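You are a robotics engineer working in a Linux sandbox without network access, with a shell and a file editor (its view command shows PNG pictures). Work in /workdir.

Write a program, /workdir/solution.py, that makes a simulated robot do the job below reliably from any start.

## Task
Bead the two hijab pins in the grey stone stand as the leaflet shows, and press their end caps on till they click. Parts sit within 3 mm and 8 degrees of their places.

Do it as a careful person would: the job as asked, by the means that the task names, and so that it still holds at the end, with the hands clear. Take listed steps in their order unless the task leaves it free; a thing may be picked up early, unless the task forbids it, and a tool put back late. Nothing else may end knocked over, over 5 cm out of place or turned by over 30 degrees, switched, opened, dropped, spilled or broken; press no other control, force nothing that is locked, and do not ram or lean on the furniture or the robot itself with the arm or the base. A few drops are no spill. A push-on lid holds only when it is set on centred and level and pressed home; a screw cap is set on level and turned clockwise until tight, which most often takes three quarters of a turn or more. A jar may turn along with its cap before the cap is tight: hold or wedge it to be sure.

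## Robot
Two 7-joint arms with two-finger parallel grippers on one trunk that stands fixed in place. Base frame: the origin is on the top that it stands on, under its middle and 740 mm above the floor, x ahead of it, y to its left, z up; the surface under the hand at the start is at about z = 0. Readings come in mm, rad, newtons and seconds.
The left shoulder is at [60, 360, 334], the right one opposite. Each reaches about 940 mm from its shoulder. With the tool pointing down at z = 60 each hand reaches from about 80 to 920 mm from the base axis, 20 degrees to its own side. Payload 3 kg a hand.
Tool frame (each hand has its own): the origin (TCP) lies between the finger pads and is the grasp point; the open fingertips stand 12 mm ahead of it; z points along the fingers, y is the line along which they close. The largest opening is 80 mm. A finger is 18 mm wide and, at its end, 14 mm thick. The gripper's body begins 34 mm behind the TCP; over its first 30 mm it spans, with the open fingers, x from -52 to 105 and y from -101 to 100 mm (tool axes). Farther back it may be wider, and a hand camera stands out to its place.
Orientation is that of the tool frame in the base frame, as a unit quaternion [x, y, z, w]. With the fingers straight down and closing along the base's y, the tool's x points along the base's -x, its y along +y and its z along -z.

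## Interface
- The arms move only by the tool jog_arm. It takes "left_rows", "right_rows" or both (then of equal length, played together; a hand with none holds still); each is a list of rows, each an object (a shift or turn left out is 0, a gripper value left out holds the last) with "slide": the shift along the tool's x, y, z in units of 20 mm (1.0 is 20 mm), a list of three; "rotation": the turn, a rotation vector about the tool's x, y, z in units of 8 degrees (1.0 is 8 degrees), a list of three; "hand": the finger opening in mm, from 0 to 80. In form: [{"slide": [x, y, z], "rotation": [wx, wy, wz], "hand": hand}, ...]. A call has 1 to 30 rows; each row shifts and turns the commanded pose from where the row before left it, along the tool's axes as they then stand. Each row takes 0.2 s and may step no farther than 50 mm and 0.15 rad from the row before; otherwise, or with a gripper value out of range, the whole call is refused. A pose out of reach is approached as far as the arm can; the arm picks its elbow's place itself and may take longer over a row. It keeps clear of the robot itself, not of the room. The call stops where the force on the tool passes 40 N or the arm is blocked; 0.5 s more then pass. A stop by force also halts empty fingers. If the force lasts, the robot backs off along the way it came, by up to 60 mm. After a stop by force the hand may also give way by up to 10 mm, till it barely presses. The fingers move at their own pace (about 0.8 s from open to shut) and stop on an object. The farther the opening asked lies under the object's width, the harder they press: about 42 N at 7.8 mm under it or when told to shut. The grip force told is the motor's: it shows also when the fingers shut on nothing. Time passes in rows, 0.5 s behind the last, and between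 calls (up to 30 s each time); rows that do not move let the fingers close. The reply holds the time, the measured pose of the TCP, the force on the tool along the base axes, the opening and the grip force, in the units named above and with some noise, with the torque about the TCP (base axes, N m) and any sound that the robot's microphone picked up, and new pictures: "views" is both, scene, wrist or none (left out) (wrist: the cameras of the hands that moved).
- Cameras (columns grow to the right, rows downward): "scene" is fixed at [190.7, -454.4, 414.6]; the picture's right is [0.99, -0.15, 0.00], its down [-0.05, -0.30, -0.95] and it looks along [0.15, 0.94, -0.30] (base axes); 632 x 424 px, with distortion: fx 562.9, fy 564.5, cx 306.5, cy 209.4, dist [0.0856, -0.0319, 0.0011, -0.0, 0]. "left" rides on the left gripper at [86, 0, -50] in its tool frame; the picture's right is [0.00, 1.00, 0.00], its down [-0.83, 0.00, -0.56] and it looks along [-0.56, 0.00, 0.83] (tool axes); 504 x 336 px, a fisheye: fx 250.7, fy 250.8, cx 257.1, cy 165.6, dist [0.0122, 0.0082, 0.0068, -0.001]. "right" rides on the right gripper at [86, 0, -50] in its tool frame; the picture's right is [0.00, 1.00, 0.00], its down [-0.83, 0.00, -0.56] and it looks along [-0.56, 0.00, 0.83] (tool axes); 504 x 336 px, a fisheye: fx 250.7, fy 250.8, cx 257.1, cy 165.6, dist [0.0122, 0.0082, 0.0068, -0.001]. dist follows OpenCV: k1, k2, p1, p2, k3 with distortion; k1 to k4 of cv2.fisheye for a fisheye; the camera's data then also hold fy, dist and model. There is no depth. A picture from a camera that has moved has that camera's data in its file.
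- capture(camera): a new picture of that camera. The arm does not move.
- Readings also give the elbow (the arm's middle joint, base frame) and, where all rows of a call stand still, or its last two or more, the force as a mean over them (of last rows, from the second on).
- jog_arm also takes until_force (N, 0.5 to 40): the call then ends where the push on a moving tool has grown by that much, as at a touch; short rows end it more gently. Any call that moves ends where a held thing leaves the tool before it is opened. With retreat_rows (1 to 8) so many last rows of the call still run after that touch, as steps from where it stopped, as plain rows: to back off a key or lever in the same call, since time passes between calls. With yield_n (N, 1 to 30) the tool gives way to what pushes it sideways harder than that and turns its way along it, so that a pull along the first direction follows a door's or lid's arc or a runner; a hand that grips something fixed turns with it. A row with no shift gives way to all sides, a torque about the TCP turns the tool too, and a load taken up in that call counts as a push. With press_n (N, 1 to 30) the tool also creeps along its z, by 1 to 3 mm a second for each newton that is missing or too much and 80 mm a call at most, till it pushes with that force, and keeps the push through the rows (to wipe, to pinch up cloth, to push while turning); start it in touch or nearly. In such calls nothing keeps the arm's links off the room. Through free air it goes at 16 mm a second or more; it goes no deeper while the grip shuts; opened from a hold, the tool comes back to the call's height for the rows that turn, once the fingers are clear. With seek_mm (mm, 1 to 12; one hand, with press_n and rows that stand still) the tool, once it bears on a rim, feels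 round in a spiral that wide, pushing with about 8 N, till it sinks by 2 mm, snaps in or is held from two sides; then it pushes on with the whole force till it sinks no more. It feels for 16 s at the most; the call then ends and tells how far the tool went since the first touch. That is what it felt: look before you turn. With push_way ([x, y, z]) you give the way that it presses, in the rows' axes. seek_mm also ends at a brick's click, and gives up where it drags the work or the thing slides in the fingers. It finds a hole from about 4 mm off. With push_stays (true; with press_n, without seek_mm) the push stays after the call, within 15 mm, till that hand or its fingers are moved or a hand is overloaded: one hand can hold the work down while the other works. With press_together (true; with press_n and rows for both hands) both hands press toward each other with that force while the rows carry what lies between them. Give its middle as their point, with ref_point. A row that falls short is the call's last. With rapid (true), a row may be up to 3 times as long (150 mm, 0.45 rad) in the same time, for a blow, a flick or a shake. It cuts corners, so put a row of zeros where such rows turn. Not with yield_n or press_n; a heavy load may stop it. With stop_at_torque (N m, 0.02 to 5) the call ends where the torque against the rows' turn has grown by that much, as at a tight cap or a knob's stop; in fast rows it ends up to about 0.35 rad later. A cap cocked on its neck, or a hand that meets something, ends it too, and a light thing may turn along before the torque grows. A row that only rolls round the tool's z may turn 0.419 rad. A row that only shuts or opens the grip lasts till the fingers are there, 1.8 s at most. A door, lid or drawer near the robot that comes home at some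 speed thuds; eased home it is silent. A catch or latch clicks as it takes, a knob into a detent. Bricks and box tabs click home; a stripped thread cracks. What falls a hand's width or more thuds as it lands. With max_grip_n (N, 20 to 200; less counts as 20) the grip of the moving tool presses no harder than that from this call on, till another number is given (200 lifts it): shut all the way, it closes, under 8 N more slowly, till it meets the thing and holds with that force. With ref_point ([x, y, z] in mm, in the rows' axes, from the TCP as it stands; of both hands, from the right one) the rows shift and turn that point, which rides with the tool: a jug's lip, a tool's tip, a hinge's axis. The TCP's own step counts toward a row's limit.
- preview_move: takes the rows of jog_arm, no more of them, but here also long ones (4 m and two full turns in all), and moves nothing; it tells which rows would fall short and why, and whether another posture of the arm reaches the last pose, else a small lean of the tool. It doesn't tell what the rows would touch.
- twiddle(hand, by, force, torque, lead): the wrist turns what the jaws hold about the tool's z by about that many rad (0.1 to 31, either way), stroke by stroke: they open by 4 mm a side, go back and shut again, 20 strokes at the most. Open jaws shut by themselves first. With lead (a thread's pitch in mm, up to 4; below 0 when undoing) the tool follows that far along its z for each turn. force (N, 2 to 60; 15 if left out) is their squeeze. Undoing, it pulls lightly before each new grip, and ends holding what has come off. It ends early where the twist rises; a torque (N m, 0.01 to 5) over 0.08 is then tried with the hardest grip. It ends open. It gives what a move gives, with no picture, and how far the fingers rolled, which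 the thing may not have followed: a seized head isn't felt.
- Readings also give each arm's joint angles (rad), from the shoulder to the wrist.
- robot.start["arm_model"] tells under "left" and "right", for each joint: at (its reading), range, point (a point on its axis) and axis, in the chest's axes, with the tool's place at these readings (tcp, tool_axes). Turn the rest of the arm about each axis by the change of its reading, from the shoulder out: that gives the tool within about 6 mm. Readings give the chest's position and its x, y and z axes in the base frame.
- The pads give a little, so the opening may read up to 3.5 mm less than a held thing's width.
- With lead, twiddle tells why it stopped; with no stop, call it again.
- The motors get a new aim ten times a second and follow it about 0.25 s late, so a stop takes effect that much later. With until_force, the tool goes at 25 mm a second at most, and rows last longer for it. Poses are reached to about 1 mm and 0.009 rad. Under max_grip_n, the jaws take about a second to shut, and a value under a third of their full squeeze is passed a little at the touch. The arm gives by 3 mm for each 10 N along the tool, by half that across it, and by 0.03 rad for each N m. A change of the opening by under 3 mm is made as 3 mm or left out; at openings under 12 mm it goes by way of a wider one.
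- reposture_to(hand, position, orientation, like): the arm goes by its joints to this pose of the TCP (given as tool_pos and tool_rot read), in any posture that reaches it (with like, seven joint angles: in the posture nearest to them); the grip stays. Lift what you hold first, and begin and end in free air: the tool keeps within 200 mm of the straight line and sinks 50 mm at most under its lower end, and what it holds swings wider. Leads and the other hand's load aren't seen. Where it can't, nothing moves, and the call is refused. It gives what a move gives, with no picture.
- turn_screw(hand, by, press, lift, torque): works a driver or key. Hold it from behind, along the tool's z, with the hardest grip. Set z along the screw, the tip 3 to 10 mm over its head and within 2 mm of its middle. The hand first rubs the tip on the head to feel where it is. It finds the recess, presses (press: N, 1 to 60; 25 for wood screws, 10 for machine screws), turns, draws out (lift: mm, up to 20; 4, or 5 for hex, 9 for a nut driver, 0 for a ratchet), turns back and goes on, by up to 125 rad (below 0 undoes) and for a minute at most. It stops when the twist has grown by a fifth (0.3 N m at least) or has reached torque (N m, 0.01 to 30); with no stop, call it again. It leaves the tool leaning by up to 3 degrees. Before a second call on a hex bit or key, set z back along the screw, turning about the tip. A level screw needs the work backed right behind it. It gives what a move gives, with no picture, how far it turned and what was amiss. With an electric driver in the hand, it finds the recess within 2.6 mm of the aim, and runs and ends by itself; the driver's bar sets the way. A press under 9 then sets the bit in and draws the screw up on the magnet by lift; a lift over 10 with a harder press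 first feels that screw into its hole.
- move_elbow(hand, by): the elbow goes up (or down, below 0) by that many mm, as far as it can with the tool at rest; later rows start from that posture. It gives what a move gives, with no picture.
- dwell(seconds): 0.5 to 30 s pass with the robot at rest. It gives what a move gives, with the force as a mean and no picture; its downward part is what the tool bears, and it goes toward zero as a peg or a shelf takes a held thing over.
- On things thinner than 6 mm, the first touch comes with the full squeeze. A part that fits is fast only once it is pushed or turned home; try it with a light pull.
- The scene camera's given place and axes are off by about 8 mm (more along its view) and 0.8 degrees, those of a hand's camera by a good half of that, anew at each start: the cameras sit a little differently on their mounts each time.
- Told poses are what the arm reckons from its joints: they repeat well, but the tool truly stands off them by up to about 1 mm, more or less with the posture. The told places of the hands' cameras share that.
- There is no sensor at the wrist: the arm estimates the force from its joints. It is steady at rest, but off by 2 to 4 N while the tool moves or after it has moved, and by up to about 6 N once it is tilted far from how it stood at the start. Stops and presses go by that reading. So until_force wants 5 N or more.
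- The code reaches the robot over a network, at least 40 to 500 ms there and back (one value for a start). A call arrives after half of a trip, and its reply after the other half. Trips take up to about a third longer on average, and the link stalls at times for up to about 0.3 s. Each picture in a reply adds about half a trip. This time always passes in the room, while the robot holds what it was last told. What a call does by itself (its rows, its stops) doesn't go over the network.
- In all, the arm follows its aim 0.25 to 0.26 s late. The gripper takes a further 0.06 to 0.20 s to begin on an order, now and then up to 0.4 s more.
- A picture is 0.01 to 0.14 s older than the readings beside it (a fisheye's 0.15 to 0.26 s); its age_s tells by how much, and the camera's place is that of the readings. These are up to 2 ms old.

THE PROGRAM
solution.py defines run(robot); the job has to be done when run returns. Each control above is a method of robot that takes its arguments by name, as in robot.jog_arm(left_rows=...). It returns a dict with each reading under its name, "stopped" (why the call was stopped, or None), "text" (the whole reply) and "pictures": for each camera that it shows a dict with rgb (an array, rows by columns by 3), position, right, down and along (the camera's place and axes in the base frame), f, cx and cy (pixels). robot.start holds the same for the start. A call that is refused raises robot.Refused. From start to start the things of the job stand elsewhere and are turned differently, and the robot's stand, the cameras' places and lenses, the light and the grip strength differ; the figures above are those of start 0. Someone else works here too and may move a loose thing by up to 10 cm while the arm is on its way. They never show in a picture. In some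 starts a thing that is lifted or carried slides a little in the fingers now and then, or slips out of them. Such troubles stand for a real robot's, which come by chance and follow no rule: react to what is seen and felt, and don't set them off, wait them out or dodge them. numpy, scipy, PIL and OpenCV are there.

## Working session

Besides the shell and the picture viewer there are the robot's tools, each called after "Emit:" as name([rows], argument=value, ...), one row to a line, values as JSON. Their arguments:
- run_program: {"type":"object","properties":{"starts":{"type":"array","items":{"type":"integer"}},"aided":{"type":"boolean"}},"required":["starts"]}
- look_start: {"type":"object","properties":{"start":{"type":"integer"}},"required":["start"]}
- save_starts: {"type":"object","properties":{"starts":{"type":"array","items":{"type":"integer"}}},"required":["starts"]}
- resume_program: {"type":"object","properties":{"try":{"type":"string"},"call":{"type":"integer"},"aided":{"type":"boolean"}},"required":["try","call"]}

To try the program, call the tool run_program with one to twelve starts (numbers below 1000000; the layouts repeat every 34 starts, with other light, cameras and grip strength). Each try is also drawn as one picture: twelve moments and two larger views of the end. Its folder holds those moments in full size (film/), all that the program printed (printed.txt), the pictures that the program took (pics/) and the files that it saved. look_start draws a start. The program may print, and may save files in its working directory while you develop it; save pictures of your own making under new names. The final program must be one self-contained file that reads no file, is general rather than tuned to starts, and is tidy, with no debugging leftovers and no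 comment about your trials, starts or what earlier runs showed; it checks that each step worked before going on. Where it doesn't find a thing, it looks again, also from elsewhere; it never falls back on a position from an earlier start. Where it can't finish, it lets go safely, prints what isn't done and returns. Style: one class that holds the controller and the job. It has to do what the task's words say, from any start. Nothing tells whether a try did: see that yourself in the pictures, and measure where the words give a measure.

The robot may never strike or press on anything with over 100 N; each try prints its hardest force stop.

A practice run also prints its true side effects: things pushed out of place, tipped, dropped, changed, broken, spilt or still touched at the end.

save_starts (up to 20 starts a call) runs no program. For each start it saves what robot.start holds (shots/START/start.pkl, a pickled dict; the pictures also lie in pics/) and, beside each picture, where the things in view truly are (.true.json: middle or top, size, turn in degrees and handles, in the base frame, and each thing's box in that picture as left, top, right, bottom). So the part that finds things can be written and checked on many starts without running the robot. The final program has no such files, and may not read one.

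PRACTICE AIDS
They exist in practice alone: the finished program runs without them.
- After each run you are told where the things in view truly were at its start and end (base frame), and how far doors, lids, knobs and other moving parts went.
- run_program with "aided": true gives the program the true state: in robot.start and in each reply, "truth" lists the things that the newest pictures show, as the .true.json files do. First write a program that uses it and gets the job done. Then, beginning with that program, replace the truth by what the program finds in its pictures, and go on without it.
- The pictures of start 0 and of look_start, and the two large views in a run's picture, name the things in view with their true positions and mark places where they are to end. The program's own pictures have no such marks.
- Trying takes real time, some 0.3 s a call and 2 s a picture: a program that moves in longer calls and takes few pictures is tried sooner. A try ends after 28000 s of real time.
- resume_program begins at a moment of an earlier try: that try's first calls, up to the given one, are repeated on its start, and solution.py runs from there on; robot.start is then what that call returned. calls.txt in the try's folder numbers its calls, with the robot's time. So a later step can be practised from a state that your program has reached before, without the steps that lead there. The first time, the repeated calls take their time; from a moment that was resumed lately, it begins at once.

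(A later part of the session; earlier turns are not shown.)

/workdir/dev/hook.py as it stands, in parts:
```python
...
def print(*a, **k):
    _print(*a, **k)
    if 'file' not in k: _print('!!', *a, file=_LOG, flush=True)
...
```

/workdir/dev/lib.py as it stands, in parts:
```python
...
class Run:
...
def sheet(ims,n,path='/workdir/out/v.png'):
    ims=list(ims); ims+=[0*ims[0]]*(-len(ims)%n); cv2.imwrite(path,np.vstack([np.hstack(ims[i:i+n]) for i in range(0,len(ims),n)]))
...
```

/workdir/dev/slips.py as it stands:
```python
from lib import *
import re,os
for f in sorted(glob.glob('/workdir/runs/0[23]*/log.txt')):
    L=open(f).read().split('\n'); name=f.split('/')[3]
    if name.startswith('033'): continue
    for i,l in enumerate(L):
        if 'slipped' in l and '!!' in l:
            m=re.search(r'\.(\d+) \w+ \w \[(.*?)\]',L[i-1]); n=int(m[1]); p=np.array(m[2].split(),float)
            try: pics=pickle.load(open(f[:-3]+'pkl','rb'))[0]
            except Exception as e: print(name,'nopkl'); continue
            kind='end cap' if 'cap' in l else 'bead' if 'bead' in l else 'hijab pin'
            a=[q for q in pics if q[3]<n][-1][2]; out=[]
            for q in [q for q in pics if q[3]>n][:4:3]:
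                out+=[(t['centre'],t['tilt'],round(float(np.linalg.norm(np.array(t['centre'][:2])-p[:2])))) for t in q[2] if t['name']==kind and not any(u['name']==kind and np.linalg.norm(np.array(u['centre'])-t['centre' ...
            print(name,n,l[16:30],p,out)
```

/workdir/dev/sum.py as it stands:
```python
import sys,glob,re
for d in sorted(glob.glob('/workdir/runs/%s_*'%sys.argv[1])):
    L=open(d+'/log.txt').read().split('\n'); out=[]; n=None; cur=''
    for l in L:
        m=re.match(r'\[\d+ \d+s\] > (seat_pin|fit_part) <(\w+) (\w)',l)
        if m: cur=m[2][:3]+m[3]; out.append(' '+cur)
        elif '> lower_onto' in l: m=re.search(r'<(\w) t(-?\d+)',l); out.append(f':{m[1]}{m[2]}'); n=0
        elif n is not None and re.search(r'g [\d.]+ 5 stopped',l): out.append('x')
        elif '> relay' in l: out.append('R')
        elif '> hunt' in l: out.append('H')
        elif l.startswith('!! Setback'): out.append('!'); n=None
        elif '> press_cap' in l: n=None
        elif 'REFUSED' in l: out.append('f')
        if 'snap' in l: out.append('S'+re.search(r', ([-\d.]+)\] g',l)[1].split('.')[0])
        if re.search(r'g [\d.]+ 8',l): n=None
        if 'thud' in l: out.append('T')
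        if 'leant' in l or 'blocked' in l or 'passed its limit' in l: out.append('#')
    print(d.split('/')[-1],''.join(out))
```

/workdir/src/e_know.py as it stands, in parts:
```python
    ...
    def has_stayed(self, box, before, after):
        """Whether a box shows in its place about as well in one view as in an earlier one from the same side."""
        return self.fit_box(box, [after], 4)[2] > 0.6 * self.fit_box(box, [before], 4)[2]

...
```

Emit:
run_program(starts=[200,207,208,209,210,211,212,213,214,215,216,217], aided=true)

```text
start 200: the program ran to its end; ended at 657 s after 503 calls; force stops 0; side effects: none; picture: runs/042_start200/film.png
truly, at the start (base frame, mm): pin stand middle [241.0, 264.0, 26.0], turned 26.0 degrees; hijab pin middle [259.0, 131.0, 55.0], turned -88.0 degrees; bead middle [454.0, 250.0, 10.0], turned -111.0 degrees; bead middle [349.0, 70.0, 5.0], turned -57.0 degrees; bead middle [359.0, 374.0, 10.0], turned 26.0 degrees; bead middle [387.0, 140.0, 5.0], turned -92.0 degrees; hijab pin middle [307.0, 132.0, 50.0], turned -88.0 degrees; bead middle [286.0, 49.0, 5.0], turned 88.0 degrees; bead middle [95.0, 225.0, 5.0], turned -150.0 degrees; bead middle [475.0, 122.0, 5.0], turned -37.0 degrees; end cap middle [293.0, 461.0, 7.0], turned -75.0 degrees; end cap middle [317.0, 410.0, 7.0], turned -55.0 degrees; leaflet middle [616.0, 213.0, 133.0], turned -91.0 degrees; rolled hijab middle [387.0, -50.0, 46.0], turned -115.0 degrees; bead board middle [408.0, 340.0, 3.0], turned -92.0 degrees; rolled hijab middle [387.0, -130.0, 46.0], turned 44.0 degrees
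truly, at the end (base frame, mm): pin stand middle [241.0, 264.0, 26.0], turned 26.0 degrees; hijab pin middle [216.0, 252.0, 57.0], turned 130.0 degrees; bead middle [215.0, 252.0, 66.0], turned 100.0 degrees; bead middle [216.0, 251.0, 96.0], turned 12.0 degrees; bead middle [216.0, 252.0, 86.0], turned 136.0 degrees; bead middle [215.0, 252.0, 76.0], turned -131.0 degrees; hijab pin middle [266.0, 277.0, 52.0], turned -89.0 degrees; bead middle [266.0, 277.0, 66.0], turned -130.0 degrees; bead middle [266.0, 277.0, 76.0], turned -49.0 degrees; bead middle [266.0, 277.0, 86.0], turned -42.0 degrees; end cap middle [216.0, 252.0, 109.0], turned -16.0 degrees; end cap middle [266.0, 277.0, 99.0], turned 55.0 degrees; rolled hijab middle [307.0, -130.0, 46.0], turned -23.0 degrees; rolled hijab middle [387.0, -130.0, 46.0], turned 44.0 degrees; rolled hijab middle [227.0, -130.0, 46.0], turned -90.0 degrees; rolled hijab middle [307.0, -50.0, 46.0], turned 178.0 degrees
Setback: the black bead slipped from the fingers.
Both pins are beaded and capped.
cpu 55

start 207: the program ran to its end; ended at 605 s after 465 calls; force stops 0; side effects: none; picture: runs/042_start207/film.png
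truly, at the start (base frame, mm): pin stand middle [244.0, 347.0, 26.0], turned -27.0 degrees; hijab pin middle [249.0, 190.0, 55.0], turned -98.0 degrees; bead middle [278.0, 74.0, 5.0], turned 124.0 degrees; bead middle [448.0, 67.0, 5.0], turned 119.0 degrees; bead middle [462.0, 371.0, 10.0], turned 134.0 degrees; bead middle [510.0, 132.0, 5.0], turned -60.0 degrees; hijab pin middle [296.0, 184.0, 50.0], turned -98.0 degrees; bead middle [396.0, 204.0, 10.0], turned -85.0 degrees; bead middle [475.0, 267.0, 10.0], turned 112.0 degrees; bead middle [421.0, 434.0, 5.0], turned -173.0 degrees; end cap middle [279.0, 470.0, 7.0], turned 108.0 degrees; end cap middle [336.0, 463.0, 7.0], turned -66.0 degrees; rolled hijab middle [387.0, -50.0, 46.0], turned -115.0 degrees; rolled hijab middle [387.0, -130.0, 46.0], turned 44.0 degrees; long divider middle [494.0, -195.0, 35.0], turned -90.0 degrees; leaflet middle [643.0, 276.0, 133.0], turned -89.0 degrees
truly, at the end (base frame, mm): pin stand middle [244.0, 347.0, 26.0], turned -27.0 degrees; hijab pin middle [219.0, 359.0, 57.0], turned 32.0 degrees; bead middle [219.0, 359.0, 66.0], turned -7.0 degrees; bead middle [219.0, 360.0, 76.0], turned 39.0 degrees; bead middle [218.0, 360.0, 86.0], turned -136.0 degrees; bead middle [219.0, 359.0, 96.0], turned 141.0 degrees; hijab pin middle [269.0, 334.0, 52.0], turned -146.0 degrees; bead middle [269.0, 335.0, 66.0], turned -85.0 degrees; bead middle [269.0, 334.0, 76.0], turned -27.0 degrees; bead middle [269.0, 334.0, 86.0], turned -147.0 degrees; end cap middle [219.0, 359.0, 109.0], turned -162.0 degrees; end cap middle [269.0, 334.0, 99.0], turned 14.0 degrees; rolled hijab middle [307.0, -130.0, 46.0], turned -23.0 degrees; rolled hijab middle [387.0, -130.0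, 46.0], turned 44.0 degrees; rolled hijab middle [227.0, -130.0, 46.0], turned -90.0 degrees; rolled hijab middle [307.0, -50.0, 46.0], turned 178.0 degrees
Both pins are beaded and capped.
cpu 42

start 208: the program ran to its end; ended at 622 s after 465 calls; force stops 0; side effects: none; picture: runs/042_start208/film.png
truly, at the start (base frame, mm): pin stand middle [232.0, 305.0, 26.0], turned -162.0 degrees; hijab pin middle [318.0, 205.0, 55.0], turned -84.0 degrees; bead middle [402.0, 307.0, 5.0], turned 43.0 degrees; bead middle [324.0, 520.0, 5.0], turned -133.0 degrees; bead middle [546.0, 145.0, 5.0], turned -153.0 degrees; bead middle [462.0, 145.0, 5.0], turned 23.0 degrees; hijab pin middle [366.0, 210.0, 50.0], turned -84.0 degrees; bead middle [509.0, 206.0, 10.0], turned -99.0 degrees; bead middle [366.0, 477.0, 5.0], turned -35.0 degrees; bead middle [558.0, 463.0, 5.0], turned 130.0 degrees; end cap middle [178.0, 407.0, 7.0], turned -100.0 degrees; end cap middle [338.0, 359.0, 7.0], turned -135.0 degrees; rolled hijab middle [437.0, 0.0, 46.0], turned -115.0 degrees; rolled hijab middle [357.0, 0.0, 46.0], turned 178.0 degrees; rolled hijab middle [437.0, -80.0, 46.0], turned 44.0 degrees; rolled hijab middle [357.0, -80.0, 46.0], turned -23.0 degrees
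truly, at the end (base frame, mm): pin stand middle [232.0, 305.0, 26.0], turned -162.0 degrees; hijab pin middle [258.0, 314.0, 57.0], turned 132.0 degrees; bead middle [258.0, 314.0, 66.0], turned 22.0 degrees; bead middle [259.0, 314.0, 96.0], turned -82.0 degrees; bead middle [259.0, 314.0, 86.0], turned -33.0 degrees; bead middle [258.0, 314.0, 76.0], turned 23.0 degrees; hijab pin middle [205.0, 296.0, 52.0], turned 83.0 degrees; bead middle [205.0, 296.0, 66.0], turned 35.0 degrees; bead middle [205.0, 295.0, 76.0], turned -88.0 degrees; bead middle [205.0, 296.0, 86.0], turned -78.0 degrees; end cap middle [258.0, 314.0, 109.0], turned -150.0 degrees; end cap middle [205.0, 296.0, 99.0], turned 132.0 degrees; rolled hijab middle [357.0, -80.0, 46.0], turned -23.0 degrees; rolled hijab middle [277.0, -80.0, 46.0], turned -90.0 degrees; rolled hijab middle [437.0, -80.0, 46.0], turned 44.0 degrees; bamboo organiser middle [336.0, -270.0, 32.0], turned -90.0 degrees
Both pins are beaded and capped.
cpu 37

start 209: the program ran to its end; ended at 574 s after 484 calls; force stops 0; side effects: none; picture: runs/042_start209/film.png
truly, at the start (base frame, mm): pin stand middle [262.0, 346.0, 26.0], turned 167.0 degrees; hijab pin middle [318.0, 160.0, 55.0], turned -80.0 degrees; bead middle [540.0, 454.0, 5.0], turned -34.0 degrees; bead middle [381.0, 318.0, 5.0], turned 6.0 degrees; bead middle [343.0, 98.0, 5.0], turned -22.0 degrees; bead middle [481.0, 277.0, 10.0], turned 178.0 degrees; hijab pin middle [365.0, 169.0, 50.0], turned -80.0 degrees; bead middle [241.0, 145.0, 5.0], turned 113.0 degrees; bead middle [262.0, 242.0, 5.0], turned -102.0 degrees; bead middle [522.0, 137.0, 5.0], turned 92.0 degrees; end cap middle [205.0, 484.0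, 7.0], turned -17.0 degrees; end cap middle [389.0, 239.0, 7.0], turned 65.0 degrees; rolled hijab middle [437.0, 0.0, 46.0], turned -115.0 degrees; rolled hijab middle [437.0, -80.0, 46.0], turned 44.0 degrees; leaflet middle [687.0, 282.0, 133.0], turned -88.0 degrees; rolled hijab middle [357.0, 0.0, 46.0], turned 178.0 degrees
truly, at the end (base frame, mm): pin stand middle [262.0, 346.0, 26.0], turned 167.0 degrees; hijab pin middle [290.0, 340.0, 57.0], turned -22.0 degrees; bead middle [290.0, 340.0, 66.0], turned 170.0 degrees; bead middle [290.0, 340.0, 76.0], turned 21.0 degrees; bead middle [290.0, 340.0, 86.0], turned 88.0 degrees; bead middle [290.0, 341.0, 96.0], turned -149.0 degrees; hijab pin middle [235.0, 352.0, 52.0], turned -53.0 degrees; bead middle [235.0, 351.0, 66.0], turned -89.0 degrees; bead middle [235.0, 352.0, 76.0], turned 180.0 degrees; bead middle [235.0, 352.0, 86.0], turned 36.0 degrees; end cap middle [290.0, 340.0, 109.0], turned -35.0 degrees; end cap middle [235.0, 352.0, 99.0], turned -15.0 degrees; rolled hijab middle [357.0, -80.0, 46.0], turned -23.0 degrees; rolled hijab middle [277.0, -80.0, 46.0], turned -90.0 degrees; rolled hijab middle [437.0, -80.0, 46.0], turned 44.0 degrees; bamboo organiser middle [336.0, -270.0, 32.0], turned -90.0 degrees
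Both pins are beaded and capped.
cpu 50

start 210: the program ran to its end; ended at 534 s after 424 calls; force stops 0; side effects: none; picture: runs/042_start210/film.png
truly, at the start (base frame, mm): pin stand middle [225.0, 424.0, 26.0], turned 128.0 degrees; hijab pin middle [265.0, 274.0, 55.0], turned -113.0 degrees; bead middle [465.0, 366.0, 10.0], turned 97.0 degrees; bead middle [502.0, 295.0, 10.0], turned 59.0 degrees; bead middle [450.0, 567.0, 5.0], turned 106.0 degrees; bead middle [322.0, 343.0, 5.0], turned 96.0 degrees; hijab pin middle [309.0, 256.0, 50.0], turned -113.0 degrees; bead middle [411.0, 192.0, 5.0], turned 24.0 degrees; bead middle [503.0, 429.0, 10.0], turned -138.0 degrees; bead middle [225.0, 569.0, 5.0], turned -100.0 degrees; end cap middle [315.0, 440.0, 7.0], turned 113.0 degrees; end cap middle [396.0, 476.0, 7.0], turned -63.0 degrees; rolled hijab middle [437.0, 20.0, 46.0], turned 44.0 degrees; rolled hijab middle [437.0, 100.0, 46.0], turned -115.0 degrees; long divider middle [544.0, -45.0, 35.0], turned -90.0 degrees; long divider middle [509.0, -45.0, 35.0], turned -90.0 degrees
truly, at the end (base frame, mm): pin stand middle [225.0, 424.0, 26.0], turned 128.0 degrees; hijab pin middle [243.0, 402.0, 57.0], turned 6.0 degrees; bead middle [242.0, 402.0, 66.0], turned 86.0 degrees; bead middle [243.0, 402.0, 96.0], turned 45.0 degrees; bead middle [242.0, 402.0, 86.0], turned 120.0 degrees; bead middle [243.0, 402.0, 76.0], turned 75.0 degrees; hijab pin middle [208.0, 446.0, 52.0], turned -33.0 degrees; bead middle [208.0, 447.0, 66.0], turned 40.0 degrees; bead middle [208.0, 447.0, 76.0], turned -179.0 degrees; bead middle [208.0, 447.0, 86.0], turned -52.0 degrees; end cap middle [243.0, 402.0, 109.0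], turned 133.0 degrees; end cap middle [208.0, 446.0, 99.0], turned -31.0 degrees; bamboo organiser middle [336.0, -170.0, 32.0], turned -90.0 degrees; rolled hijab middle [357.0, 20.0, 46.0], turned -23.0 degrees; rolled hijab middle [277.0, 20.0, 46.0], turned -90.0 degrees; rolled hijab middle [437.0, 20.0, 46.0], turned 44.0 degrees
Both pins are beaded and capped.
cpu 42

start 211: the program ran to its end; ended at 580 s after 459 calls; force stops 0; side effects: none; picture: runs/042_start211/film.png
truly, at the start (base frame, mm): pin stand middle [435.0, 461.0, 26.0], turned -177.0 degrees; hijab pin middle [263.0, 205.0, 55.0], turned -78.0 degrees; bead middle [542.0, 262.0, 10.0], turned -45.0 degrees; bead middle [448.0, 193.0, 10.0], turned 105.0 degrees; bead middle [305.0, 346.0, 5.0], turned 52.0 degrees; bead middle [389.0, 366.0, 5.0], turned 140.0 degrees; hijab pin middle [310.0, 215.0, 50.0], turned -78.0 degrees; bead middle [499.0, 110.0, 5.0], turned 59.0 degrees; bead middle [155.0, 259.0, 5.0], turned -31.0 degrees; bead middle [505.0, 270.0, 10.0], turned 88.0 degrees; end cap middle [156.0, 431.0, 7.0], turned -58.0 degrees; end cap middle [380.0, 299.0, 7.0], turned 20.0 degrees; rolled hijab middle [437.0, 0.0, 46.0], turned -115.0 degrees; rolled hijab middle [437.0, -80.0, 46.0], turned 44.0 degrees; rolled hijab middle [357.0, 0.0, 46.0], turned 178.0 degrees; rolled hijab middle [357.0, -80.0, 46.0], turned -23.0 degrees
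truly, at the end (base frame, mm): pin stand middle [435.0, 461.0, 26.0], turned -177.0 degrees; hijab pin middle [463.0, 463.0, 57.0], turned 26.0 degrees; bead middle [463.0, 463.0, 66.0], turned 165.0 degrees; bead middle [463.0, 463.0, 76.0], turned 111.0 degrees; bead middle [463.0, 462.0, 86.0], turned 34.0 degrees; bead middle [463.0, 462.0, 96.0], turned -158.0 degrees; hijab pin middle [407.0, 459.0, 52.0], turned 104.0 degrees; bead middle [407.0, 459.0, 66.0], turned -178.0 degrees; bead middle [407.0, 460.0, 76.0], turned -136.0 degrees; bead middle [408.0, 459.0, 86.0], turned -102.0 degrees; end cap middle [463.0, 463.0, 109.0], turned 165.0 degrees; end cap middle [407.0, 459.0, 99.0], turned 60.0 degrees; rolled hijab middle [357.0, -80.0, 46.0], turned -23.0 degrees; rolled hijab middle [277.0, -80.0, 46.0], turned -90.0 degrees; rolled hijab middle [437.0, -80.0, 46.0], turned 44.0 degrees; bamboo organiser middle [336.0, -270.0, 32.0], turned -90.0 degrees
Both pins are beaded and capped.
cpu 49

start 212: the program ran to its end; ended at 734 s after 478 calls; force stops 0; side effects: none; picture: runs/042_start212/film.png
truly, at the start (base frame, mm): pin stand middle [215.0, 334.0, 26.0], turned -76.0 degrees; hijab pin middle [204.0, 215.0, 55.0], turned -108.0 degrees; bead middle [275.0, 420.0, 5.0], turned -96.0 degrees; bead middle [212.0, 105.0, 5.0], turned 100.0 degrees; bead middle [525.0, 247.0, 10.0], turned -108.0 degrees; bead middle [542.0, 122.0, 5.0], turned 136.0 degrees; hijab pin middle [249.0, 200.0, 50.0], turned -108.0 degrees; bead middle [314.0, 340.0, 5.0], turned -139.0 degrees; bead middle [538.0, 181.0, 10.0], turned -81.0 degrees; bead middle [397.0, 423.0, 5.0], turned -81.0 degrees; end cap middle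 [214.0, 458.0, 7.0], turned 105.0 degrees; end cap middle [442.0, 389.0, 7.0], turned 178.0 degrees; rolled hijab middle [437.0, 0.0, 46.0], turned -115.0 degrees; leaflet middle [687.0, 300.0, 133.0], turned -92.0 degrees; rolled hijab middle [437.0, -80.0, 46.0], turned 44.0 degrees; rolled hijab middle [357.0, 0.0, 46.0], turned 178.0 degrees
truly, at the end (base frame, mm): pin stand middle [215.0, 334.0, 26.0], turned -76.0 degrees; hijab pin middle [208.0, 361.0, 57.0], turned -19.0 degrees; bead middle [208.0, 361.0, 66.0], turned -87.0 degrees; bead middle [208.0, 361.0, 96.0], turned -134.0 degrees; bead middle [208.0, 361.0, 86.0], turned 61.0 degrees; bead middle [208.0, 361.0, 76.0], turned -54.0 degrees; hijab pin middle [221.0, 307.0, 52.0], turned 170.0 degrees; bead middle [221.0, 306.0, 66.0], turned -125.0 degrees; bead middle [222.0, 307.0, 76.0], turned 118.0 degrees; bead middle [221.0, 307.0, 86.0], turned -54.0 degrees; end cap middle [208.0, 361.0, 109.0], turned 84.0 degrees; end cap middle [221.0, 307.0, 99.0], turned 178.0 degrees; rolled hijab middle [357.0, -80.0, 46.0], turned -23.0 degrees; rolled hijab middle [277.0, -80.0, 46.0], turned -90.0 degrees; rolled hijab middle [437.0, -80.0, 46.0], turned 44.0 degrees; bamboo organiser middle [336.0, -270.0, 32.0], turned -90.0 degrees
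Both pins are beaded and capped.
cpu 48

start 213: the program ran to its end; ended at 581 s after 454 calls; force stops 0; side effects: none; picture: runs/042_start213/film.png
truly, at the start (base frame, mm): pin stand middle [69.0, 147.0, 26.0], turned -117.0 degrees; hijab pin middle [246.0, 90.0, 55.0], turned -84.0 degrees; bead middle [465.0, 397.0, 5.0], turned 31.0 degrees; bead middle [199.0, 277.0, 5.0], turned -31.0 degrees; bead middle [332.0, 290.0, 5.0], turned -154.0 degrees; bead middle [518.0, 233.0, 5.0], turned -159.0 degrees; hijab pin middle [293.0, 95.0, 50.0], turned -84.0 degrees; bead middle [263.0, 277.0, 5.0], turned 63.0 degrees; bead middle [415.0, 57.0, 5.0], turned 62.0 degrees; bead middle [264.0, 196.0, 5.0], turned 131.0 degrees; end cap middle [315.0, 408.0, 7.0], turned 27.0 degrees; end cap middle [234.0, 326.0, 7.0], turned -55.0 degrees; rolled hijab middle [387.0, -50.0, 46.0], turned -115.0 degrees; rolled hijab middle [387.0, -130.0, 46.0], turned 44.0 degrees; rolled hijab middle [307.0, -50.0, 46.0], turned 178.0 degrees; long divider middle [494.0, -195.0, 35.0], turned -90.0 degrees
truly, at the end (base frame, mm): pin stand middle [69.0, 147.0, 26.0], turned -117.0 degrees; hijab pin middle [82.0, 172.0, 57.0], turned 79.0 degrees; bead middle [81.0, 172.0, 66.0], turned 136.0 degrees; bead middle [82.0, 171.0, 76.0], turned -22.0 degrees; bead middle [82.0, 172.0, 86.0], turned -164.0 degrees; bead middle [82.0, 172.0, 96.0], turned 2.0 degrees; hijab pin middle [57.0, 123.0, 52.0], turned -73.0 degrees; bead middle [58.0, 122.0, 66.0], turned 92.0 degrees; bead middle [57.0, 123.0, 76.0], turned 59.0 degrees; bead middle [57.0, 123.0, 86.0], turned 97.0 degrees; end cap middle [82.0, 172.0, 109.0], turned 45.0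 degrees; end cap middle [57.0, 123.0, 99.0], turned -7.0 degrees; rolled hijab middle [307.0, -130.0, 46.0], turned -23.0 degrees; rolled hijab middle [387.0, -130.0, 46.0], turned 44.0 degrees; rolled hijab middle [227.0, -130.0, 46.0], turned -90.0 degrees; rolled hijab middle [307.0, -50.0, 46.0], turned 178.0 degrees
Both pins are beaded and capped.
cpu 49

start 214: the program ran to its end; ended at 649 s after 474 calls; force stops 0; side effects: none; picture: runs/042_start214/film.png
truly, at the start (base frame, mm): pin stand middle [294.0, 292.0, 26.0], turned 164.0 degrees; hijab pin middle [292.0, 133.0, 55.0], turned -71.0 degrees; bead middle [380.0, 345.0, 5.0], turned 16.0 degrees; bead middle [473.0, 156.0, 5.0], turned 73.0 degrees; bead middle [508.0, 209.0, 10.0], turned -165.0 degrees; bead middle [426.0, 482.0, 5.0], turned 15.0 degrees; hijab pin middle [338.0, 149.0, 50.0], turned -71.0 degrees; bead middle [388.0, 226.0, 5.0], turned -127.0 degrees; bead middle [416.0, 433.0, 5.0], turned 13.0 degrees; bead middle [349.0, 459.0, 5.0], turned 27.0 degrees; end cap middle [209.0, 356.0, 7.0], turned 154.0 degrees; end cap middle [472.0, 459.0, 7.0], turned -176.0 degrees; rolled hijab middle [437.0, 0.0, 46.0], turned -115.0 degrees; leaflet middle [685.0, 274.0, 133.0], turned -91.0 degrees; rolled hijab middle [437.0, -80.0, 46.0], turned 44.0 degrees; rolled hijab middle [357.0, 0.0, 46.0], turned 178.0 degrees
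truly, at the end (base frame, mm): pin stand middle [294.0, 292.0, 26.0], turned 164.0 degrees; bead middle [322.0, 284.0, 66.0], turned 31.0 degrees; bead middle [321.0, 285.0, 76.0], turned 69.0 degrees; bead middle [321.0, 284.0, 86.0], turned -126.0 degrees; bead middle [321.0, 284.0, 96.0], turned 3.0 degrees; hijab pin middle [267.0, 299.0, 52.0], turned 66.0 degrees; bead middle [268.0, 300.0, 66.0], turned 73.0 degrees; bead middle [268.0, 300.0, 76.0], turned 141.0 degrees; bead middle [268.0, 299.0, 86.0], turned 116.0 degrees; end cap middle [321.0, 284.0, 109.0], turned -36.0 degrees; end cap middle [267.0, 299.0, 99.0], turned -167.0 degrees; rolled hijab middle [357.0, -80.0, 46.0], turned -23.0 degrees; rolled hijab middle [277.0, -80.0, 46.0], turned -90.0 degrees; rolled hijab middle [437.0, -80.0, 46.0], turned 44.0 degrees; bamboo organiser middle [336.0, -270.0, 32.0], turned -90.0 degrees; rolled hijab middle [357.0, 0.0, 46.0], turned 178.0 degrees
Both pins are beaded and capped.
cpu 44

start 215: the program ran to its end; ended at 653 s after 534 calls; force stops 0; side effects: none; picture: runs/042_start215/film.png
truly, at the start (base frame, mm): pin stand middle [307.0, 361.0, 26.0], turned 180.0 degrees; hijab pin middle [213.0, 283.0, 55.0], turned -100.0 degrees; bead middle [354.0, 520.0, 5.0], turned 147.0 degrees; bead middle [437.0, 315.0, 10.0], turned 95.0 degrees; bead middle [371.0, 442.0, 5.0], turned 127.0 degrees; bead middle [513.0, 186.0, 5.0], turned 100.0 degrees; hijab pin middle [260.0, 275.0, 50.0], turned -100.0 degrees; bead middle [430.0, 554.0, 5.0], turned 50.0 degrees; bead middle [497.0, 299.0, 10.0], turned 61.0 degrees; bead middle [313.0, 457.0, 5.0], turned 133.0 degrees; end cap middle [374.0, 483.0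, 7.0], turned 178.0 degrees; long divider middle [544.0, -45.0, 35.0], turned -90.0 degrees; rolled hijab middle [437.0, 100.0, 46.0], turned -115.0 degrees; leaflet middle [665.0, 433.0, 133.0], turned -91.0 degrees; long divider middle [509.0, -45.0, 35.0], turned -90.0 degrees; rolled hijab middle [437.0, 20.0, 46.0], turned 44.0 degrees
truly, at the end (base frame, mm): pin stand middle [307.0, 361.0, 26.0], turned 180.0 degrees; hijab pin middle [335.0, 361.0, 57.0], turned -139.0 degrees; bead middle [335.0, 362.0, 66.0], turned -153.0 degrees; bead middle [335.0, 361.0, 76.0], turned 131.0 degrees; bead middle [335.0, 361.0, 86.0], turned 59.0 degrees; bead middle [335.0, 361.0, 96.0], turned 72.0 degrees; hijab pin middle [279.0, 361.0, 52.0], turned 108.0 degrees; bead middle [278.0, 362.0, 66.0], turned 52.0 degrees; bead middle [280.0, 361.0, 76.0], turned 106.0 degrees; bead middle [279.0, 361.0, 86.0], turned 95.0 degrees; end cap middle [335.0, 361.0, 109.0], turned 120.0 degrees; end cap middle [279.0, 361.0, 99.0], turned -170.0 degrees; bamboo organiser middle [336.0, -170.0, 32.0], turned -90.0 degrees; rolled hijab middle [357.0, 20.0, 46.0], turned -23.0 degrees; rolled hijab middle [277.0, 20.0, 46.0], turned -90.0 degrees; rolled hijab middle [437.0, 20.0, 46.0], turned 44.0 degrees
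Both pins are beaded and capped.
cpu 60

start 216: the program ran to its end; ended at 541 s after 444 calls; force stops 0; side effects: none; picture: runs/042_start216/film.png
truly, at the start (base frame, mm): pin stand middle [267.0, 425.0, 26.0], turned 33.0 degrees; hijab pin middle [333.0, 308.0, 55.0], turned -85.0 degrees; bead middle [491.0, 448.0, 10.0], turned 102.0 degrees; bead middle [408.0, 165.0, 5.0], turned -47.0 degrees; bead middle [487.0, 199.0, 5.0], turned -172.0 degrees; bead middle [474.0, 263.0, 10.0], turned 74.0 degrees; hijab pin middle [380.0, 312.0, 50.0], turned -85.0 degrees; bead middle [442.0, 440.0, 10.0], turned 106.0 degrees; bead middle [525.0, 422.0, 10.0], turned -31.0 degrees; bead middle [526.0, 529.0, 5.0], turned 141.0 degrees; end cap middle [463.0, 546.0, 7.0], turned -143.0 degrees; end cap middle [390.0, 562.0, 7.0], turned -121.0 degrees; rolled hijab middle [437.0, 50.0, 46.0], turned -115.0 degrees; wooden block middle [356.0, 310.0, 25.0], turned 5.0 degrees; rolled hijab middle [437.0, -30.0, 46.0], turned 44.0 degrees; bead board middle [487.0, 340.0, 3.0], turned -90.0 degrees
truly, at the end (base frame, mm): pin stand middle [267.0, 425.0, 26.0], turned 33.0 degrees; hijab pin middle [243.0, 410.0, 57.0], turned 44.0 degrees; bead middle [244.0, 411.0, 66.0], turned 112.0 degrees; bead middle [243.0, 410.0, 76.0], turned -143.0 degrees; bead middle [243.0, 411.0, 86.0], turned 159.0 degrees; bead middle [244.0, 411.0, 96.0], turned 94.0 degrees; hijab pin middle [291.0, 441.0, 52.0], turned -55.0 degrees; bead middle [291.0, 441.0, 66.0], turned 83.0 degrees; bead middle [291.0, 440.0, 76.0], turned -160.0 degrees; bead middle [290.0, 440.0, 86.0], turned -41.0 degrees; end cap middle [243.0, 410.0, 109.0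], turned -94.0 degrees; end cap middle [291.0, 441.0, 99.0], turned -71.0 degrees; bamboo organiser middle [336.0, -220.0, 32.0], turned -90.0 degrees; rolled hijab middle [357.0, -30.0, 46.0], turned -23.0 degrees; rolled hijab middle [277.0, -30.0, 46.0], turned -90.0 degrees; rolled hijab middle [437.0, -30.0, 46.0], turned 44.0 degrees
Both pins are beaded and capped.
cpu 38

start 217: the program ran to its end; ended at 640 s after 528 calls; force stops 0; side effects: none; picture: runs/042_start217/film.png
truly, at the start (base frame, mm): pin stand middle [334.0, 291.0, 26.0], turned -157.0 degrees; hijab pin middle [320.0, 124.0, 55.0], turned -59.0 degrees; bead middle [551.0, 217.0, 10.0], turned -78.0 degrees; bead middle [295.0, 413.0, 5.0], turned 95.0 degrees; bead middle [486.0, 343.0, 10.0], turned 168.0 degrees; bead middle [526.0, 350.0, 8.0], turned 51.0 degrees; hijab pin middle [361.0, 149.0, 50.0], turned -59.0 degrees; bead middle [325.0, 508.0, 5.0], turned -29.0 degrees; bead middle [579.0, 275.0, 8.0], turned -41.0 degrees; bead middle [448.0, 462.0, 5.0], turned 147.0 degrees; end cap middle [199.0, 360.0, 7.0], turned 37.0 degrees; end cap middle [368.0, 449.0, 7.0], turned 107.0 degrees; rolled hijab middle [437.0, 0.0, 46.0], turned -115.0 degrees; leaflet middle [702.0, 298.0, 133.0], turned -90.0 degrees; bead board middle [517.0, 235.0, 3.0], turned -89.0 degrees; rolled hijab middle [437.0, -80.0, 46.0], turned 44.0 degrees
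truly, at the end (base frame, mm): pin stand middle [334.0, 291.0, 26.0], turned -157.0 degrees; hijab pin middle [361.0, 302.0, 57.0], turned 67.0 degrees; bead middle [361.0, 302.0, 66.0], turned 131.0 degrees; bead middle [360.0, 303.0, 76.0], turned 32.0 degrees; bead middle [361.0, 302.0, 86.0], turned 156.0 degrees; bead middle [361.0, 302.0, 96.0], turned 169.0 degrees; hijab pin middle [309.0, 281.0, 52.0], turned 68.0 degrees; bead middle [309.0, 281.0, 66.0], turned -20.0 degrees; bead middle [309.0, 281.0, 76.0], turned -14.0 degrees; bead middle [308.0, 281.0, 86.0], turned 48.0 degrees; end cap middle [361.0, 302.0, 109.0], turned 46.0 degrees; end cap middle [309.0, 281.0, 99.0], turned -21.0 degrees; rolled hijab middle [357.0, -80.0, 46.0], turned -23.0 degrees; rolled hijab middle [277.0, -80.0, 46.0], turned -90.0 degrees; rolled hijab middle [437.0, -80.0, 46.0], turned 44.0 degrees; bamboo organiser middle [336.0, -270.0, 32.0], turned -90.0 degrees
Setback: the fingers met something over the white bead.
Setback: the right arm did not get through.
Both pins are beaded and capped.
cpu 57
```

```bash
cd /workdir; python dev/sum.py 042; grep -h stayed runs/042*/log.txt | tr -d '\n'; echo; cd dev; OMP_NUM_THREADS=1 python slips.py | tail -1; cat > slips2.py <<'E'
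exec(open('slips.py').read().replace("0[23]*","0[45]*"))
E
OMP_NUM_THREADS=1 python slips2.py; cp -r ../src ../out/src_ctx8a
```

```text
042_start200  golp:r25x silp:r25 greb:r25 blubH:r25 whib:r25 pinb:r45 redb:r15 blabT! blabH:r25 whib:r25 golc:r35S15 silc:r25S11
042_start207  golp:r35 silp:r25x greb:r25 blub:r25 whib:r25 pinb:r25 redb:r25 blab:l35 whib:r35 golc:r35xxS9 silc:l35xS14
042_start208  golp:r25x silp:r0 greb:l35 blub:r45 whib:r25 pinb:l45 redb:l35 blab:l45 whib:l35x golcR:l35xS9 silc:l45xS13
042_start209  golp:r25x silp:r0x greb:l35 blub:r25 whib:r25 pinb:r15 redb:r15 blabH:r15 whib:l35 golc:l35xxS8 silc:r25S8
042_start210  golpf:r25x silp:l45x greb:l35 blub:l45 whib:l45 pinb:l45 redb:l35 blab:l45 whib:l35 golc:l35S10 silc:l45xS7
042_start211  golp:l35x silp:l25 greb:l35 blub:l25 whib:l25 pinb:l45 redb:l25 blab:l25 whib:l35 golcR:l25S16 silc:l25S15
042_start212  golp:r45 silp:r35x greb:l45 blub:r35 whib:r35 pinb:r35 redb:r35 blab:r35 whib:r35 golc:l45xS7 silc:l45xS8
042_start213  golp:r35xx silp:r-15x greb:r35 blub:r25 whib:r45 pinb:r25 redb:r35 blab:r25 whib:r45 golc:r35xS9 silc:r35xxxS9
042_start214  golp:r25 silp:r15x greb:l35 blub:r25 whib:l25 pinb:l45 redb:r25 blab:l45 whib:l25 golcR:l25xS9 silc:l25S9
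042_start215  golp:r25 silp:r25x greb:l25 blubR:r25 whib:l25 pinb:r25 redb:l35 blab:l25 whib:r15 golcHR:l25xS7 silc:l25S10
042_start216  golpf:r25 silp:l25x greb:l25 blub:l35 whib:r25 pinb:l35 redb:r25 blab:l25 whib:l35 golc:l35xS7 silc:l35xS9
042_start217  golp:l25x silp:r25 greb:r25 blub:l35 whib:l25 pinbR:r25 redb:l35 blab:l35 whibR! whibRH:l35 golcRf! golc:r-20S10 silc:l35S8
   stayed [0.99, 1.0]   stayed [0.98, 1.0]   stayed [0.95, 0.97]   stayed [0.95, 0.97]   stayed [1.0, 1.02]   stayed [0.99, 1.02]   stayed [1.02, 1.05]   stayed [0.93, 0.91]   stayed [0.94, 0.96]   stayed [0.68, 0.68]   stayed [0.97, 1.0]   stayed [0.95, 0.95]   stayed [0.72, 0.71]   stayed [0.95, 0.97]   stayed [0.91, 0.92]   stayed [0.85, 0.88]   stayed [0.96, 0.98]   stayed [0.98, 0.99]   stayed [0.67, 0.71]   stayed [1.04, 1.05]   stayed [0.91, 0.94]   stayed [0.94, 0.96]   stayed [0.98, 1.0]   stayed [1.03, 1.03]
036_start207 430 silver cap sli [334.4 463.6 106.3] [([191.0, 276.0, -733.0], 0, 236)]
042_start200 355 black bead sli [400.8 199.6 182.1] [([411.0, 222.0, 5.0], 0, 25), ([411.0, 222.0, 5.0], 0, 25)]
```

```bash
cd /workdir; sed -i 's/> 0.6 \* self.fit_box(box, \[before\]/> 0.75 * self.fit_box(box, [before]/' src/e_know.py; grep -n -B22 -A26 'met something' runs/042_start217/log.txt | cut -c1-175 | grep -v 'rep [lr]'; echo; grep -n -B12 -A6 'did not get through' runs/042_start217/log.txt | cut -c1-200
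```

```text
365-[371 452s] > fit_part <white bead [526.3 352.7   5. ] >
366-[371 452s] > pick <white bead [526.3 352.7   5. ] > <l t25 h280 c3.3 p[526. 353.   5.] y0>
367-[371 452s] > tune left
368-[371 452s] > hover <l t25 h280 c3.3 p[526. 353.   5.] y0>
371-    .374 jog l [500.7 365.5  57.6] F [-0.1, -1.3, -0.6] g 24.4 
372-    .377 jog l [544.1 373.7  57.3] F [-0.7, -1.2, -0.8] g 24.4 
373-[379]   inspect <white bead [527.9 351.1   8.4] [-0.06  0.56  0.83]> -> True  TRUE [526.0, 350.0, 8.0] tilt 38
374-[379 460s] > relay <white bead [527.9 351.1   8.4] [-0.06  0.56  0.83]> (<l t35 h170 c0.3 p[360. 303.  96.] y0> <l t25 h230 c0.4 p[360. 303.  96.] y0> <r t25 h180 c0.4 p[3
375-[379 460s] > pick <white bead [527.9 351.1   8.4] [-0.06  0.56  0.83]> <l t27 h285 c2.4 p[528. 351.   8.] y0>
376-[379 460s] > tune left
377-[379 460s] > hover <l t27 h285 c2.4 p[528. 351.   8.] y0>
379-    .381 jog l [500.9 361.5  59.7] F [-0.2, -1.5, -1.6] g 24.4 
380-    .384 jog l [544.2 374.2  60.1] F [0.7, -1.9, 0.1] g 24.4 
381-[386]   inspect <white bead [528.1 352.1   7.2] [0.01 0.56 0.83]> -> True  TRUE [566.0, 442.0, 5.0] tilt 0
382-[386 466s] > grasp <white bead [528.1 352.1   7.2] [0.01 0.56 0.83]> <l t27 h285 c2.4 p[528. 351.   8.] y0> [528.12 352.08   7.18]
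383-    .387 jog l [528.6 351.3  59.2] F [-0.5, -2.2, -0.8] g 24.4 
384-    .388 jog l [528.4 351.6  30.3] F [-0.2, -1.2, -0.3] g 24.4 
385-    .389 jog l [527.9 351.1  20.1] F [-1.8, -1.3, -0.4] g 24.4 7 stopped in row 5 (left hand): the force on the tool changed by as much as was asked; the commanded pose no
386-    .390 jog l [528.1 351.4  49.9] F [-1.0, -2.0, 0.6] g 24.4 
387:!! Setback: the fingers met something over the white bead.
388-    .391 jog l [528.1 350.9  94.6] F [-0.6, -2.6, -2.1] g 24.4 15
389-[391 474s] > fit_part <white bead [528.1 352.1   7.2] [0.01 0.56 0.83]>
390-[391 474s] > relay <white bead [528.1 352.1   7.2] [0.01 0.56 0.83]> (<l t35 h170 c0.3 p[360. 303.  96.] y0> <l t25 h230 c0.4 p[360. 303.  96.] y0> <r t25 h180 c0.4 p[360.
391-[391 474s] > pick <white bead [528.1 352.1   7.2] [0.01 0.56 0.83]> <l t20 h280 c3.1 p[528. 352.   7.] y0>
392-[391 474s] > tune left
393-[391 474s] > hover <l t20 h280 c3.1 p[528. 352.   7.] y0>
395-    .393 jog l [502.4 362.6  58. ] F [0.4, -1.2, -1.1] g 24.4 
396-    .396 jog l [535.5 368.5  58.7] F [0.0, -1.2, -1.8] g 24.4 
397-[398]   inspect <white bead [528.1 352.1   7.2] [0.01 0.56 0.83]> -> False  TRUE [566.0, 442.0, 5.0] tilt 0
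398-[398 480s] > hunt <white bead None [0.01 0.56 0.83]>
399-[398 480s] > hover <l t30 h180 c0.2 p[528. 352.   0.] y0>
403-[403 486s] > hover <l t15 h255 c0.3 p[528. 352.   0.] y0>
405-[406 490s] > hover <l t40 h135 c0.3 p[528. 352.   0.] y0>
408-[410 495s] > pick <white bead [565.3 440.4   5. ] > <l t35 h330 c1.0 p[565. 440.   5.] y0>
409-[410 495s] > tune left
410-[410 495s] > hover <l t35 h330 c1.0 p[565. 440.   5.] y0>

460-    .460 jog r [196.7 359.5  58.6] F [-0.3, 1.0, -1.0] g 23.8 
461-    .461 jog r [196.6 359.4  31.6] F [0.7, 0.9, 0.2] g 23.8 
462-    .462 jog r [197.6 359.3  30.5] F [1.3, 1.1, -0.4] g 23.8 
463-    .463 jog r [196.7 359.5  30.4] F [1.0, 0.6, -0.6] g 23.8 
464-    .464 jog r [196.5 359.8  18.2] F [-0.4, 1.1, 0.1] g 23.8 7
465-    .465 jog r [196.6 359.8  18.1] F [-0.5, 1.0, 0.1] g 12.2 
466-    .466 jog r [197.  360.   60.2] F [0.4, 1.7, -2.1] g 12.2 
467-[466 560s] > set_down <r t-20 h260 c0.9 p[460. 380.   8.] y0>
468-[466 560s] > hover <r t-20 h260 c0.9 p[460. 380.   8.] y0>
469-   REFUSED reposture_to it found no way there; nothing moved
470-    .467 jog r [199.3 364.8 155.2] F [0.1, 1.0, -1.1] g 12.2 15
471-    .468 jog r [196.2 357.1 250.1] F [-0.4, 0.9, -1.3] g 12.2 15
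472:!! Setback: the right arm did not get through.
473-[468 570s] > fit_part <gold cap [197.6 359.5   7.2] >
474-[468 570s] > hover <r t-20 h10 c0.1 p[360. 303. 108.] y0>
475-    .469 rep r [358.9 302.3 154.3] F [0.0, 1.6, -0.9] g 12.2 
476-    .470 jog r [359.2 302.2 154.2] F [0.2, 1.2, -0.7] g 12.2 
477-    .471 jog r [361.6 280.4 153.9] F [0.1, 1.3, -0.1] g 12.2 
478-    .474 jog r [353.5 323.5 154.2] F [0.2, 1.2, 0.5] g 12.2 
```

```bash
cd /workdir; grep -n -B12 'did not close rightly\|met something' runs/036_start197/log.txt | cut -c1-175 | grep -v 'rep [lr]'; grep -v '^    \.' runs/036_start205/log.txt | head -32 | grep -v hover | cut -c1-250
```

```text
143-    .146 jog r [492.5  94.   58.7] F [-1.7, 0.6, 0.8] g 24.1 
144-    .149 jog r [483.8 137.3  57.5] F [-1.2, 0.1, 0.4] g 24.1 
145-[151]   inspect <blue bead [509.7 120.4   5. ] > -> True  TRUE [463.0, 144.0, 5.0] tilt 0
146-[151 212s] > grasp <blue bead [509.7 120.4   5. ] > <r t35 h10 c2.2 p[510. 120.   5.] y0> [509.68 120.37   5.  ]
147-    .152 jog r [509.5 120.9  58.7] F [-1.5, -0.7, 0.6] g 24.1 
148-    .153 jog r [508.4 119.8  29.7] F [-0.4, 0.3, 1.9] g 24.1 
149-    .154 jog r [509.2 120.4  30.2] F [-1.1, 0.7, 1.2] g 24.1 
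150-    .155 jog r [509.3 120.3  16.5] F [-0.7, 1.7, 0.6] g 24.1 7
151-    .156 jog r [510.2 120.8  16.8] F [-0.2, -0.4, 1.6] g 0.0 
152-    .157 jog r [510.1 120.8  16.8] F [-0.3, -0.3, 1.6] g 24.1 
153-    .158 jog r [509.8 120.2  46.4] F [-0.8, 1.2, 0.1] g 24.1 
154:!! Setback: the fingers did not close rightly on the blue bead.
--
326-    .327 jog r [266.1 111.   58. ] F [-2.6, -2.0, -1.1] g 24.5 
327-    .330 jog r [310.7 104.6  58.3] F [-2.0, 0.2, -2.0] g 24.5 
328-[332]   inspect <black bead [285.   91.6   5. ] > -> True  TRUE [285.0, 92.0, 5.0] tilt 0
329-[332 436s] > grasp <black bead [285.   91.6   5. ] > <r t25 h260 c4.2 p[285.  91.   5.] y0> [284.98  91.63   5.  ]
330-    .333 jog r [284.5  91.5  58. ] F [-1.7, -0.2, -1.8] g 24.5 
331-    .334 jog r [285.3  92.8  29.8] F [-0.8, -1.8, 0.9] g 24.5 
332-    .335 jog r [284.3  90.4  29.2] F [-1.1, -2.3, -0.6] g 24.5 
333-    .336 jog r [286.   92.6  30.6] F [-1.0, 0.5, -1.1] g 24.5 
334-    .337 jog r [285.3  91.8  30.3] F [-1.1, -0.7, -1.5] g 24.5 
335-    .338 jog r [284.3  91.6  20.1] F [-1.5, -1.7, -0.3] g 24.5 7 stopped in row 5 (right hand): the force on the tool changed by as much as was asked; the commanded pose n
336-    .339 jog r [284.   91.   49.5] F [-1.0, -0.1, -1.5] g 24.5 
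337:!! Setback: the fingers met something over the black bead.
[0 0s] > survey
[35]   calibrate -> None [-0.72  4.04  6.15][-0.25  0.02 -0.2 ] [ 0.94  1.9  -0.58][-0.54  0.07  0.43]
[35]   calibrate -> None [0.56 3.55 8.32][ 0.1   0.13 -0.11] [-3.82  3.37  0.66][0.2  0.21 0.06]
!! Setback: the rolled hijabs are not in sight.
[35 43s] > survey
[70]   calibrate -> None [-1.7   6.29  8.63][-0.63 -0.11  0.01] [ 1.1  -2.92  3.35][ 0.37  0.85 -0.49]
[70]   calibrate -> None [-0.34  4.53  8.42][-0.06 -0.12  0.08] [ 1.56 -2.26  5.46][-0.06  1.05 -0.54]
[70]   calibrate -> None [-1.71  5.45 10.75][-0.06 -0.36 -0.  ] [ 0.06 -3.42  0.92][-0.17  0.06 -0.44]
[70]   survey -> None <gold pin [259.7  91.1  50. ] > <silver pin [306.   78.4  50. ] > <green bead None > <blue bead [386.7 206.   10. ] > <white bead [409.7  29.9   5. ] > <pink bead [473.8 385.8   5. ] > <red bead None > <black bead None > <white 
[70 91s] > seat_pin <gold pin [259.7  91.1  50. ] >
[70 91s] > tune right
```

```bash
cd /workdir; grep -v '^    \.' runs/036_start205/log.txt | grep -v 'hover\|> tune\|shows\|measure_seat\|in_hand\|lower_onto\|> grasp\|> pick' | cut -c1-520 | head -60; cd dev; cat > t3.py <<'E'
from lib import *
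r=Run('036_start205'); print(r.gain)
sheet([r.pics[i][1]['rgb'][...,::-1] for i in (0,3,6,7,8,9)],3)
E
OMP_NUM_THREADS=1 python t3.py
```

```text
[0 0s] > survey
[35]   calibrate -> None [-0.72  4.04  6.15][-0.25  0.02 -0.2 ] [ 0.94  1.9  -0.58][-0.54  0.07  0.43]
[35]   calibrate -> None [0.56 3.55 8.32][ 0.1   0.13 -0.11] [-3.82  3.37  0.66][0.2  0.21 0.06]
!! Setback: the rolled hijabs are not in sight.
[35 43s] > survey
[70]   calibrate -> None [-1.7   6.29  8.63][-0.63 -0.11  0.01] [ 1.1  -2.92  3.35][ 0.37  0.85 -0.49]
[70]   calibrate -> None [-0.34  4.53  8.42][-0.06 -0.12  0.08] [ 1.56 -2.26  5.46][-0.06  1.05 -0.54]
[70]   calibrate -> None [-1.71  5.45 10.75][-0.06 -0.36 -0.  ] [ 0.06 -3.42  0.92][-0.17  0.06 -0.44]
[70]   survey -> None <gold pin [259.7  91.1  50. ] > <silver pin [306.   78.4  50. ] > <green bead None > <blue bead [386.7 206.   10. ] > <white bead [409.7  29.9   5. ] > <pink bead [473.8 385.8   5. ] > <red bead None > <black bead None > <white bead [350.2 354.    5. ] > <gold cap [340.2 436.    7.2] > <silver cap [399.4 450.8   7.2] >(<box [269.  245.2   0. ] 315.6 s0.67> <box [282.8  84.8   0. ] 344.7 s0.69> <box [437.7 239.6   0. ] 90.4 s0.27>)
[70 91s] > seat_pin <gold pin [259.7  91.1  50. ] >
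[82]   calibrate -> None [-0.98  5.27 11.33][-0.23 -0.33  0.04] [ 5.82 -7.77 -2.33][ 0.29  0.29 -0.1 ]
[94 144s] > plant_pin <gold pin [259.4  94.6  50. ] > stand
[112 169s] > seat_pin <silver pin [306.   78.4  50. ] >
[125 185s] > plant_pin <silver pin [306.3  80.7  50. ] > stand
[143 209s] > fit_part <green bead None >
[143 209s] > hunt <green bead None >
[143 209s] > survey
[176]   calibrate -> None [-1.    5.28 10.89][-0.13 -0.31  0.04] [ 4.76 -8.01 -4.87][ 0.34 -0.1  -0.07]
[176]   survey -> None <gold pin [249.  264.8  52. ] > <silver pin [289.  225.6  52. ] > <green bead [476.1 131.6  10. ] > <blue bead [386.7 206.   10. ] > <white bead [410.1  35.4   5. ] > <pink bead [473.8 385.8   5. ] > <red bead None > <black bead [466.6  29.4   5. ] > <white bead [350.2 354.    5. ] > <gold cap [340.2 436.    7.2] > <silver cap [399.4 450.8   7.2] >(<box [269.  245.2   0. ] 315.6 s0.67> <box [282.8  84.8   0. ] 344.7 s0.69> <box [437.7 239.6   0. ] 90.4 s0.27>)
[184]   inspect <green bead [474.7 131.9  10. ] > -> True  TRUE [476.0, 132.0, 10.0] tilt 0
[214 314s] > fit_part <blue bead [386.7 206.   10. ] >
[222]   inspect <blue bead [386.7 205.9  10. ] > -> True  TRUE [387.0, 206.0, 10.0] tilt 0
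[245 351s] > fit_part <white bead [410.1  35.4   5. ] >
[253]   inspect <white bead [409.1  35.3   5. ] > -> True  TRUE [410.0, 35.0, 5.0] tilt 0
[274 387s] > fit_part <pink bead [473.8 385.8   5. ] >
[284]   inspect <pink bead [473.6 385.3   5. ] > -> True  TRUE [475.0, 386.0, 5.0] tilt 0
[310 434s] > fit_part <red bead None >
[310 434s] > hunt <red bead None >
[310 434s] > survey
[342]   calibrate -> None [-1.09  5.24 10.86][-0.1  -0.33  0.04] [ 4.81 -8.08 -4.72][ 0.36 -0.08 -0.07]
[342]   survey -> None <gold pin [249.  264.8  52. ] > <silver pin [289.  225.6  52. ] > <green bead [249.  264.8  66. ] > <blue bead [289.  225.6  66. ] > <white bead [249.  264.8  76. ] > <pink bead [289.  225.6  76. ] > <red bead [517.8 171.1   5. ] > <black bead [466.6  29.4   5. ] > <white bead [350.2 354.    5. ] > <gold cap [340.2 436.    7.2] > <silver cap [399.4 450.8   7.2] >(<box [269.  245.2   0. ] 315.6 s0.67> <box [282.8  84.8   0. ] 344.7 s0.69> <box [437.7 239.6   0. ] 90.4 s0.27>)
[350]   inspect <red bead [515.5 170.7   5. ] > -> True  TRUE [517.0, 171.0, 5.0] tilt 0
[375 530s] > fit_part <black bead [466.6  29.4   5. ] >
[383]   inspect <black bead [465.7  30.2   5. ] > -> True  TRUE [467.0, 30.0, 5.0] tilt 0
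[405 565s] > fit_part <white bead [350.2 354.    5. ] >
[415]   inspect <white bead [349.3 353.9   5. ] > -> True  TRUE [351.0, 354.0, 5.0] tilt 0
[439 609s] > fit_part <gold cap [340.2 436.    7.2] >
[447]   inspect <gold cap [340.7 434.8   7.2] > -> True  TRUE [341.0, 436.0, 7.0] tilt 0
[466 643s] > press_cap right
[471 650s] > fit_part <silver cap [399.4 450.8   7.2] >
[487]   calibrate -> None [-2.61  4.59 10.69][ 0.06 -0.46 -0.02] [ 4.55 -8.45 -2.  ][ 0.37 -0.01  0.12]
[494]   inspect <silver cap [400.1 450.9   7.2] > -> True  TRUE [400.0, 451.0, 7.0] tilt 0
[514 703s] > press_cap left
!! Both pins are beaded and capped.
!! cpu 81
{'left': array([0.01, 0.01, 0.01]), 'right': array([0.01, 0.01, 0.01])}
```

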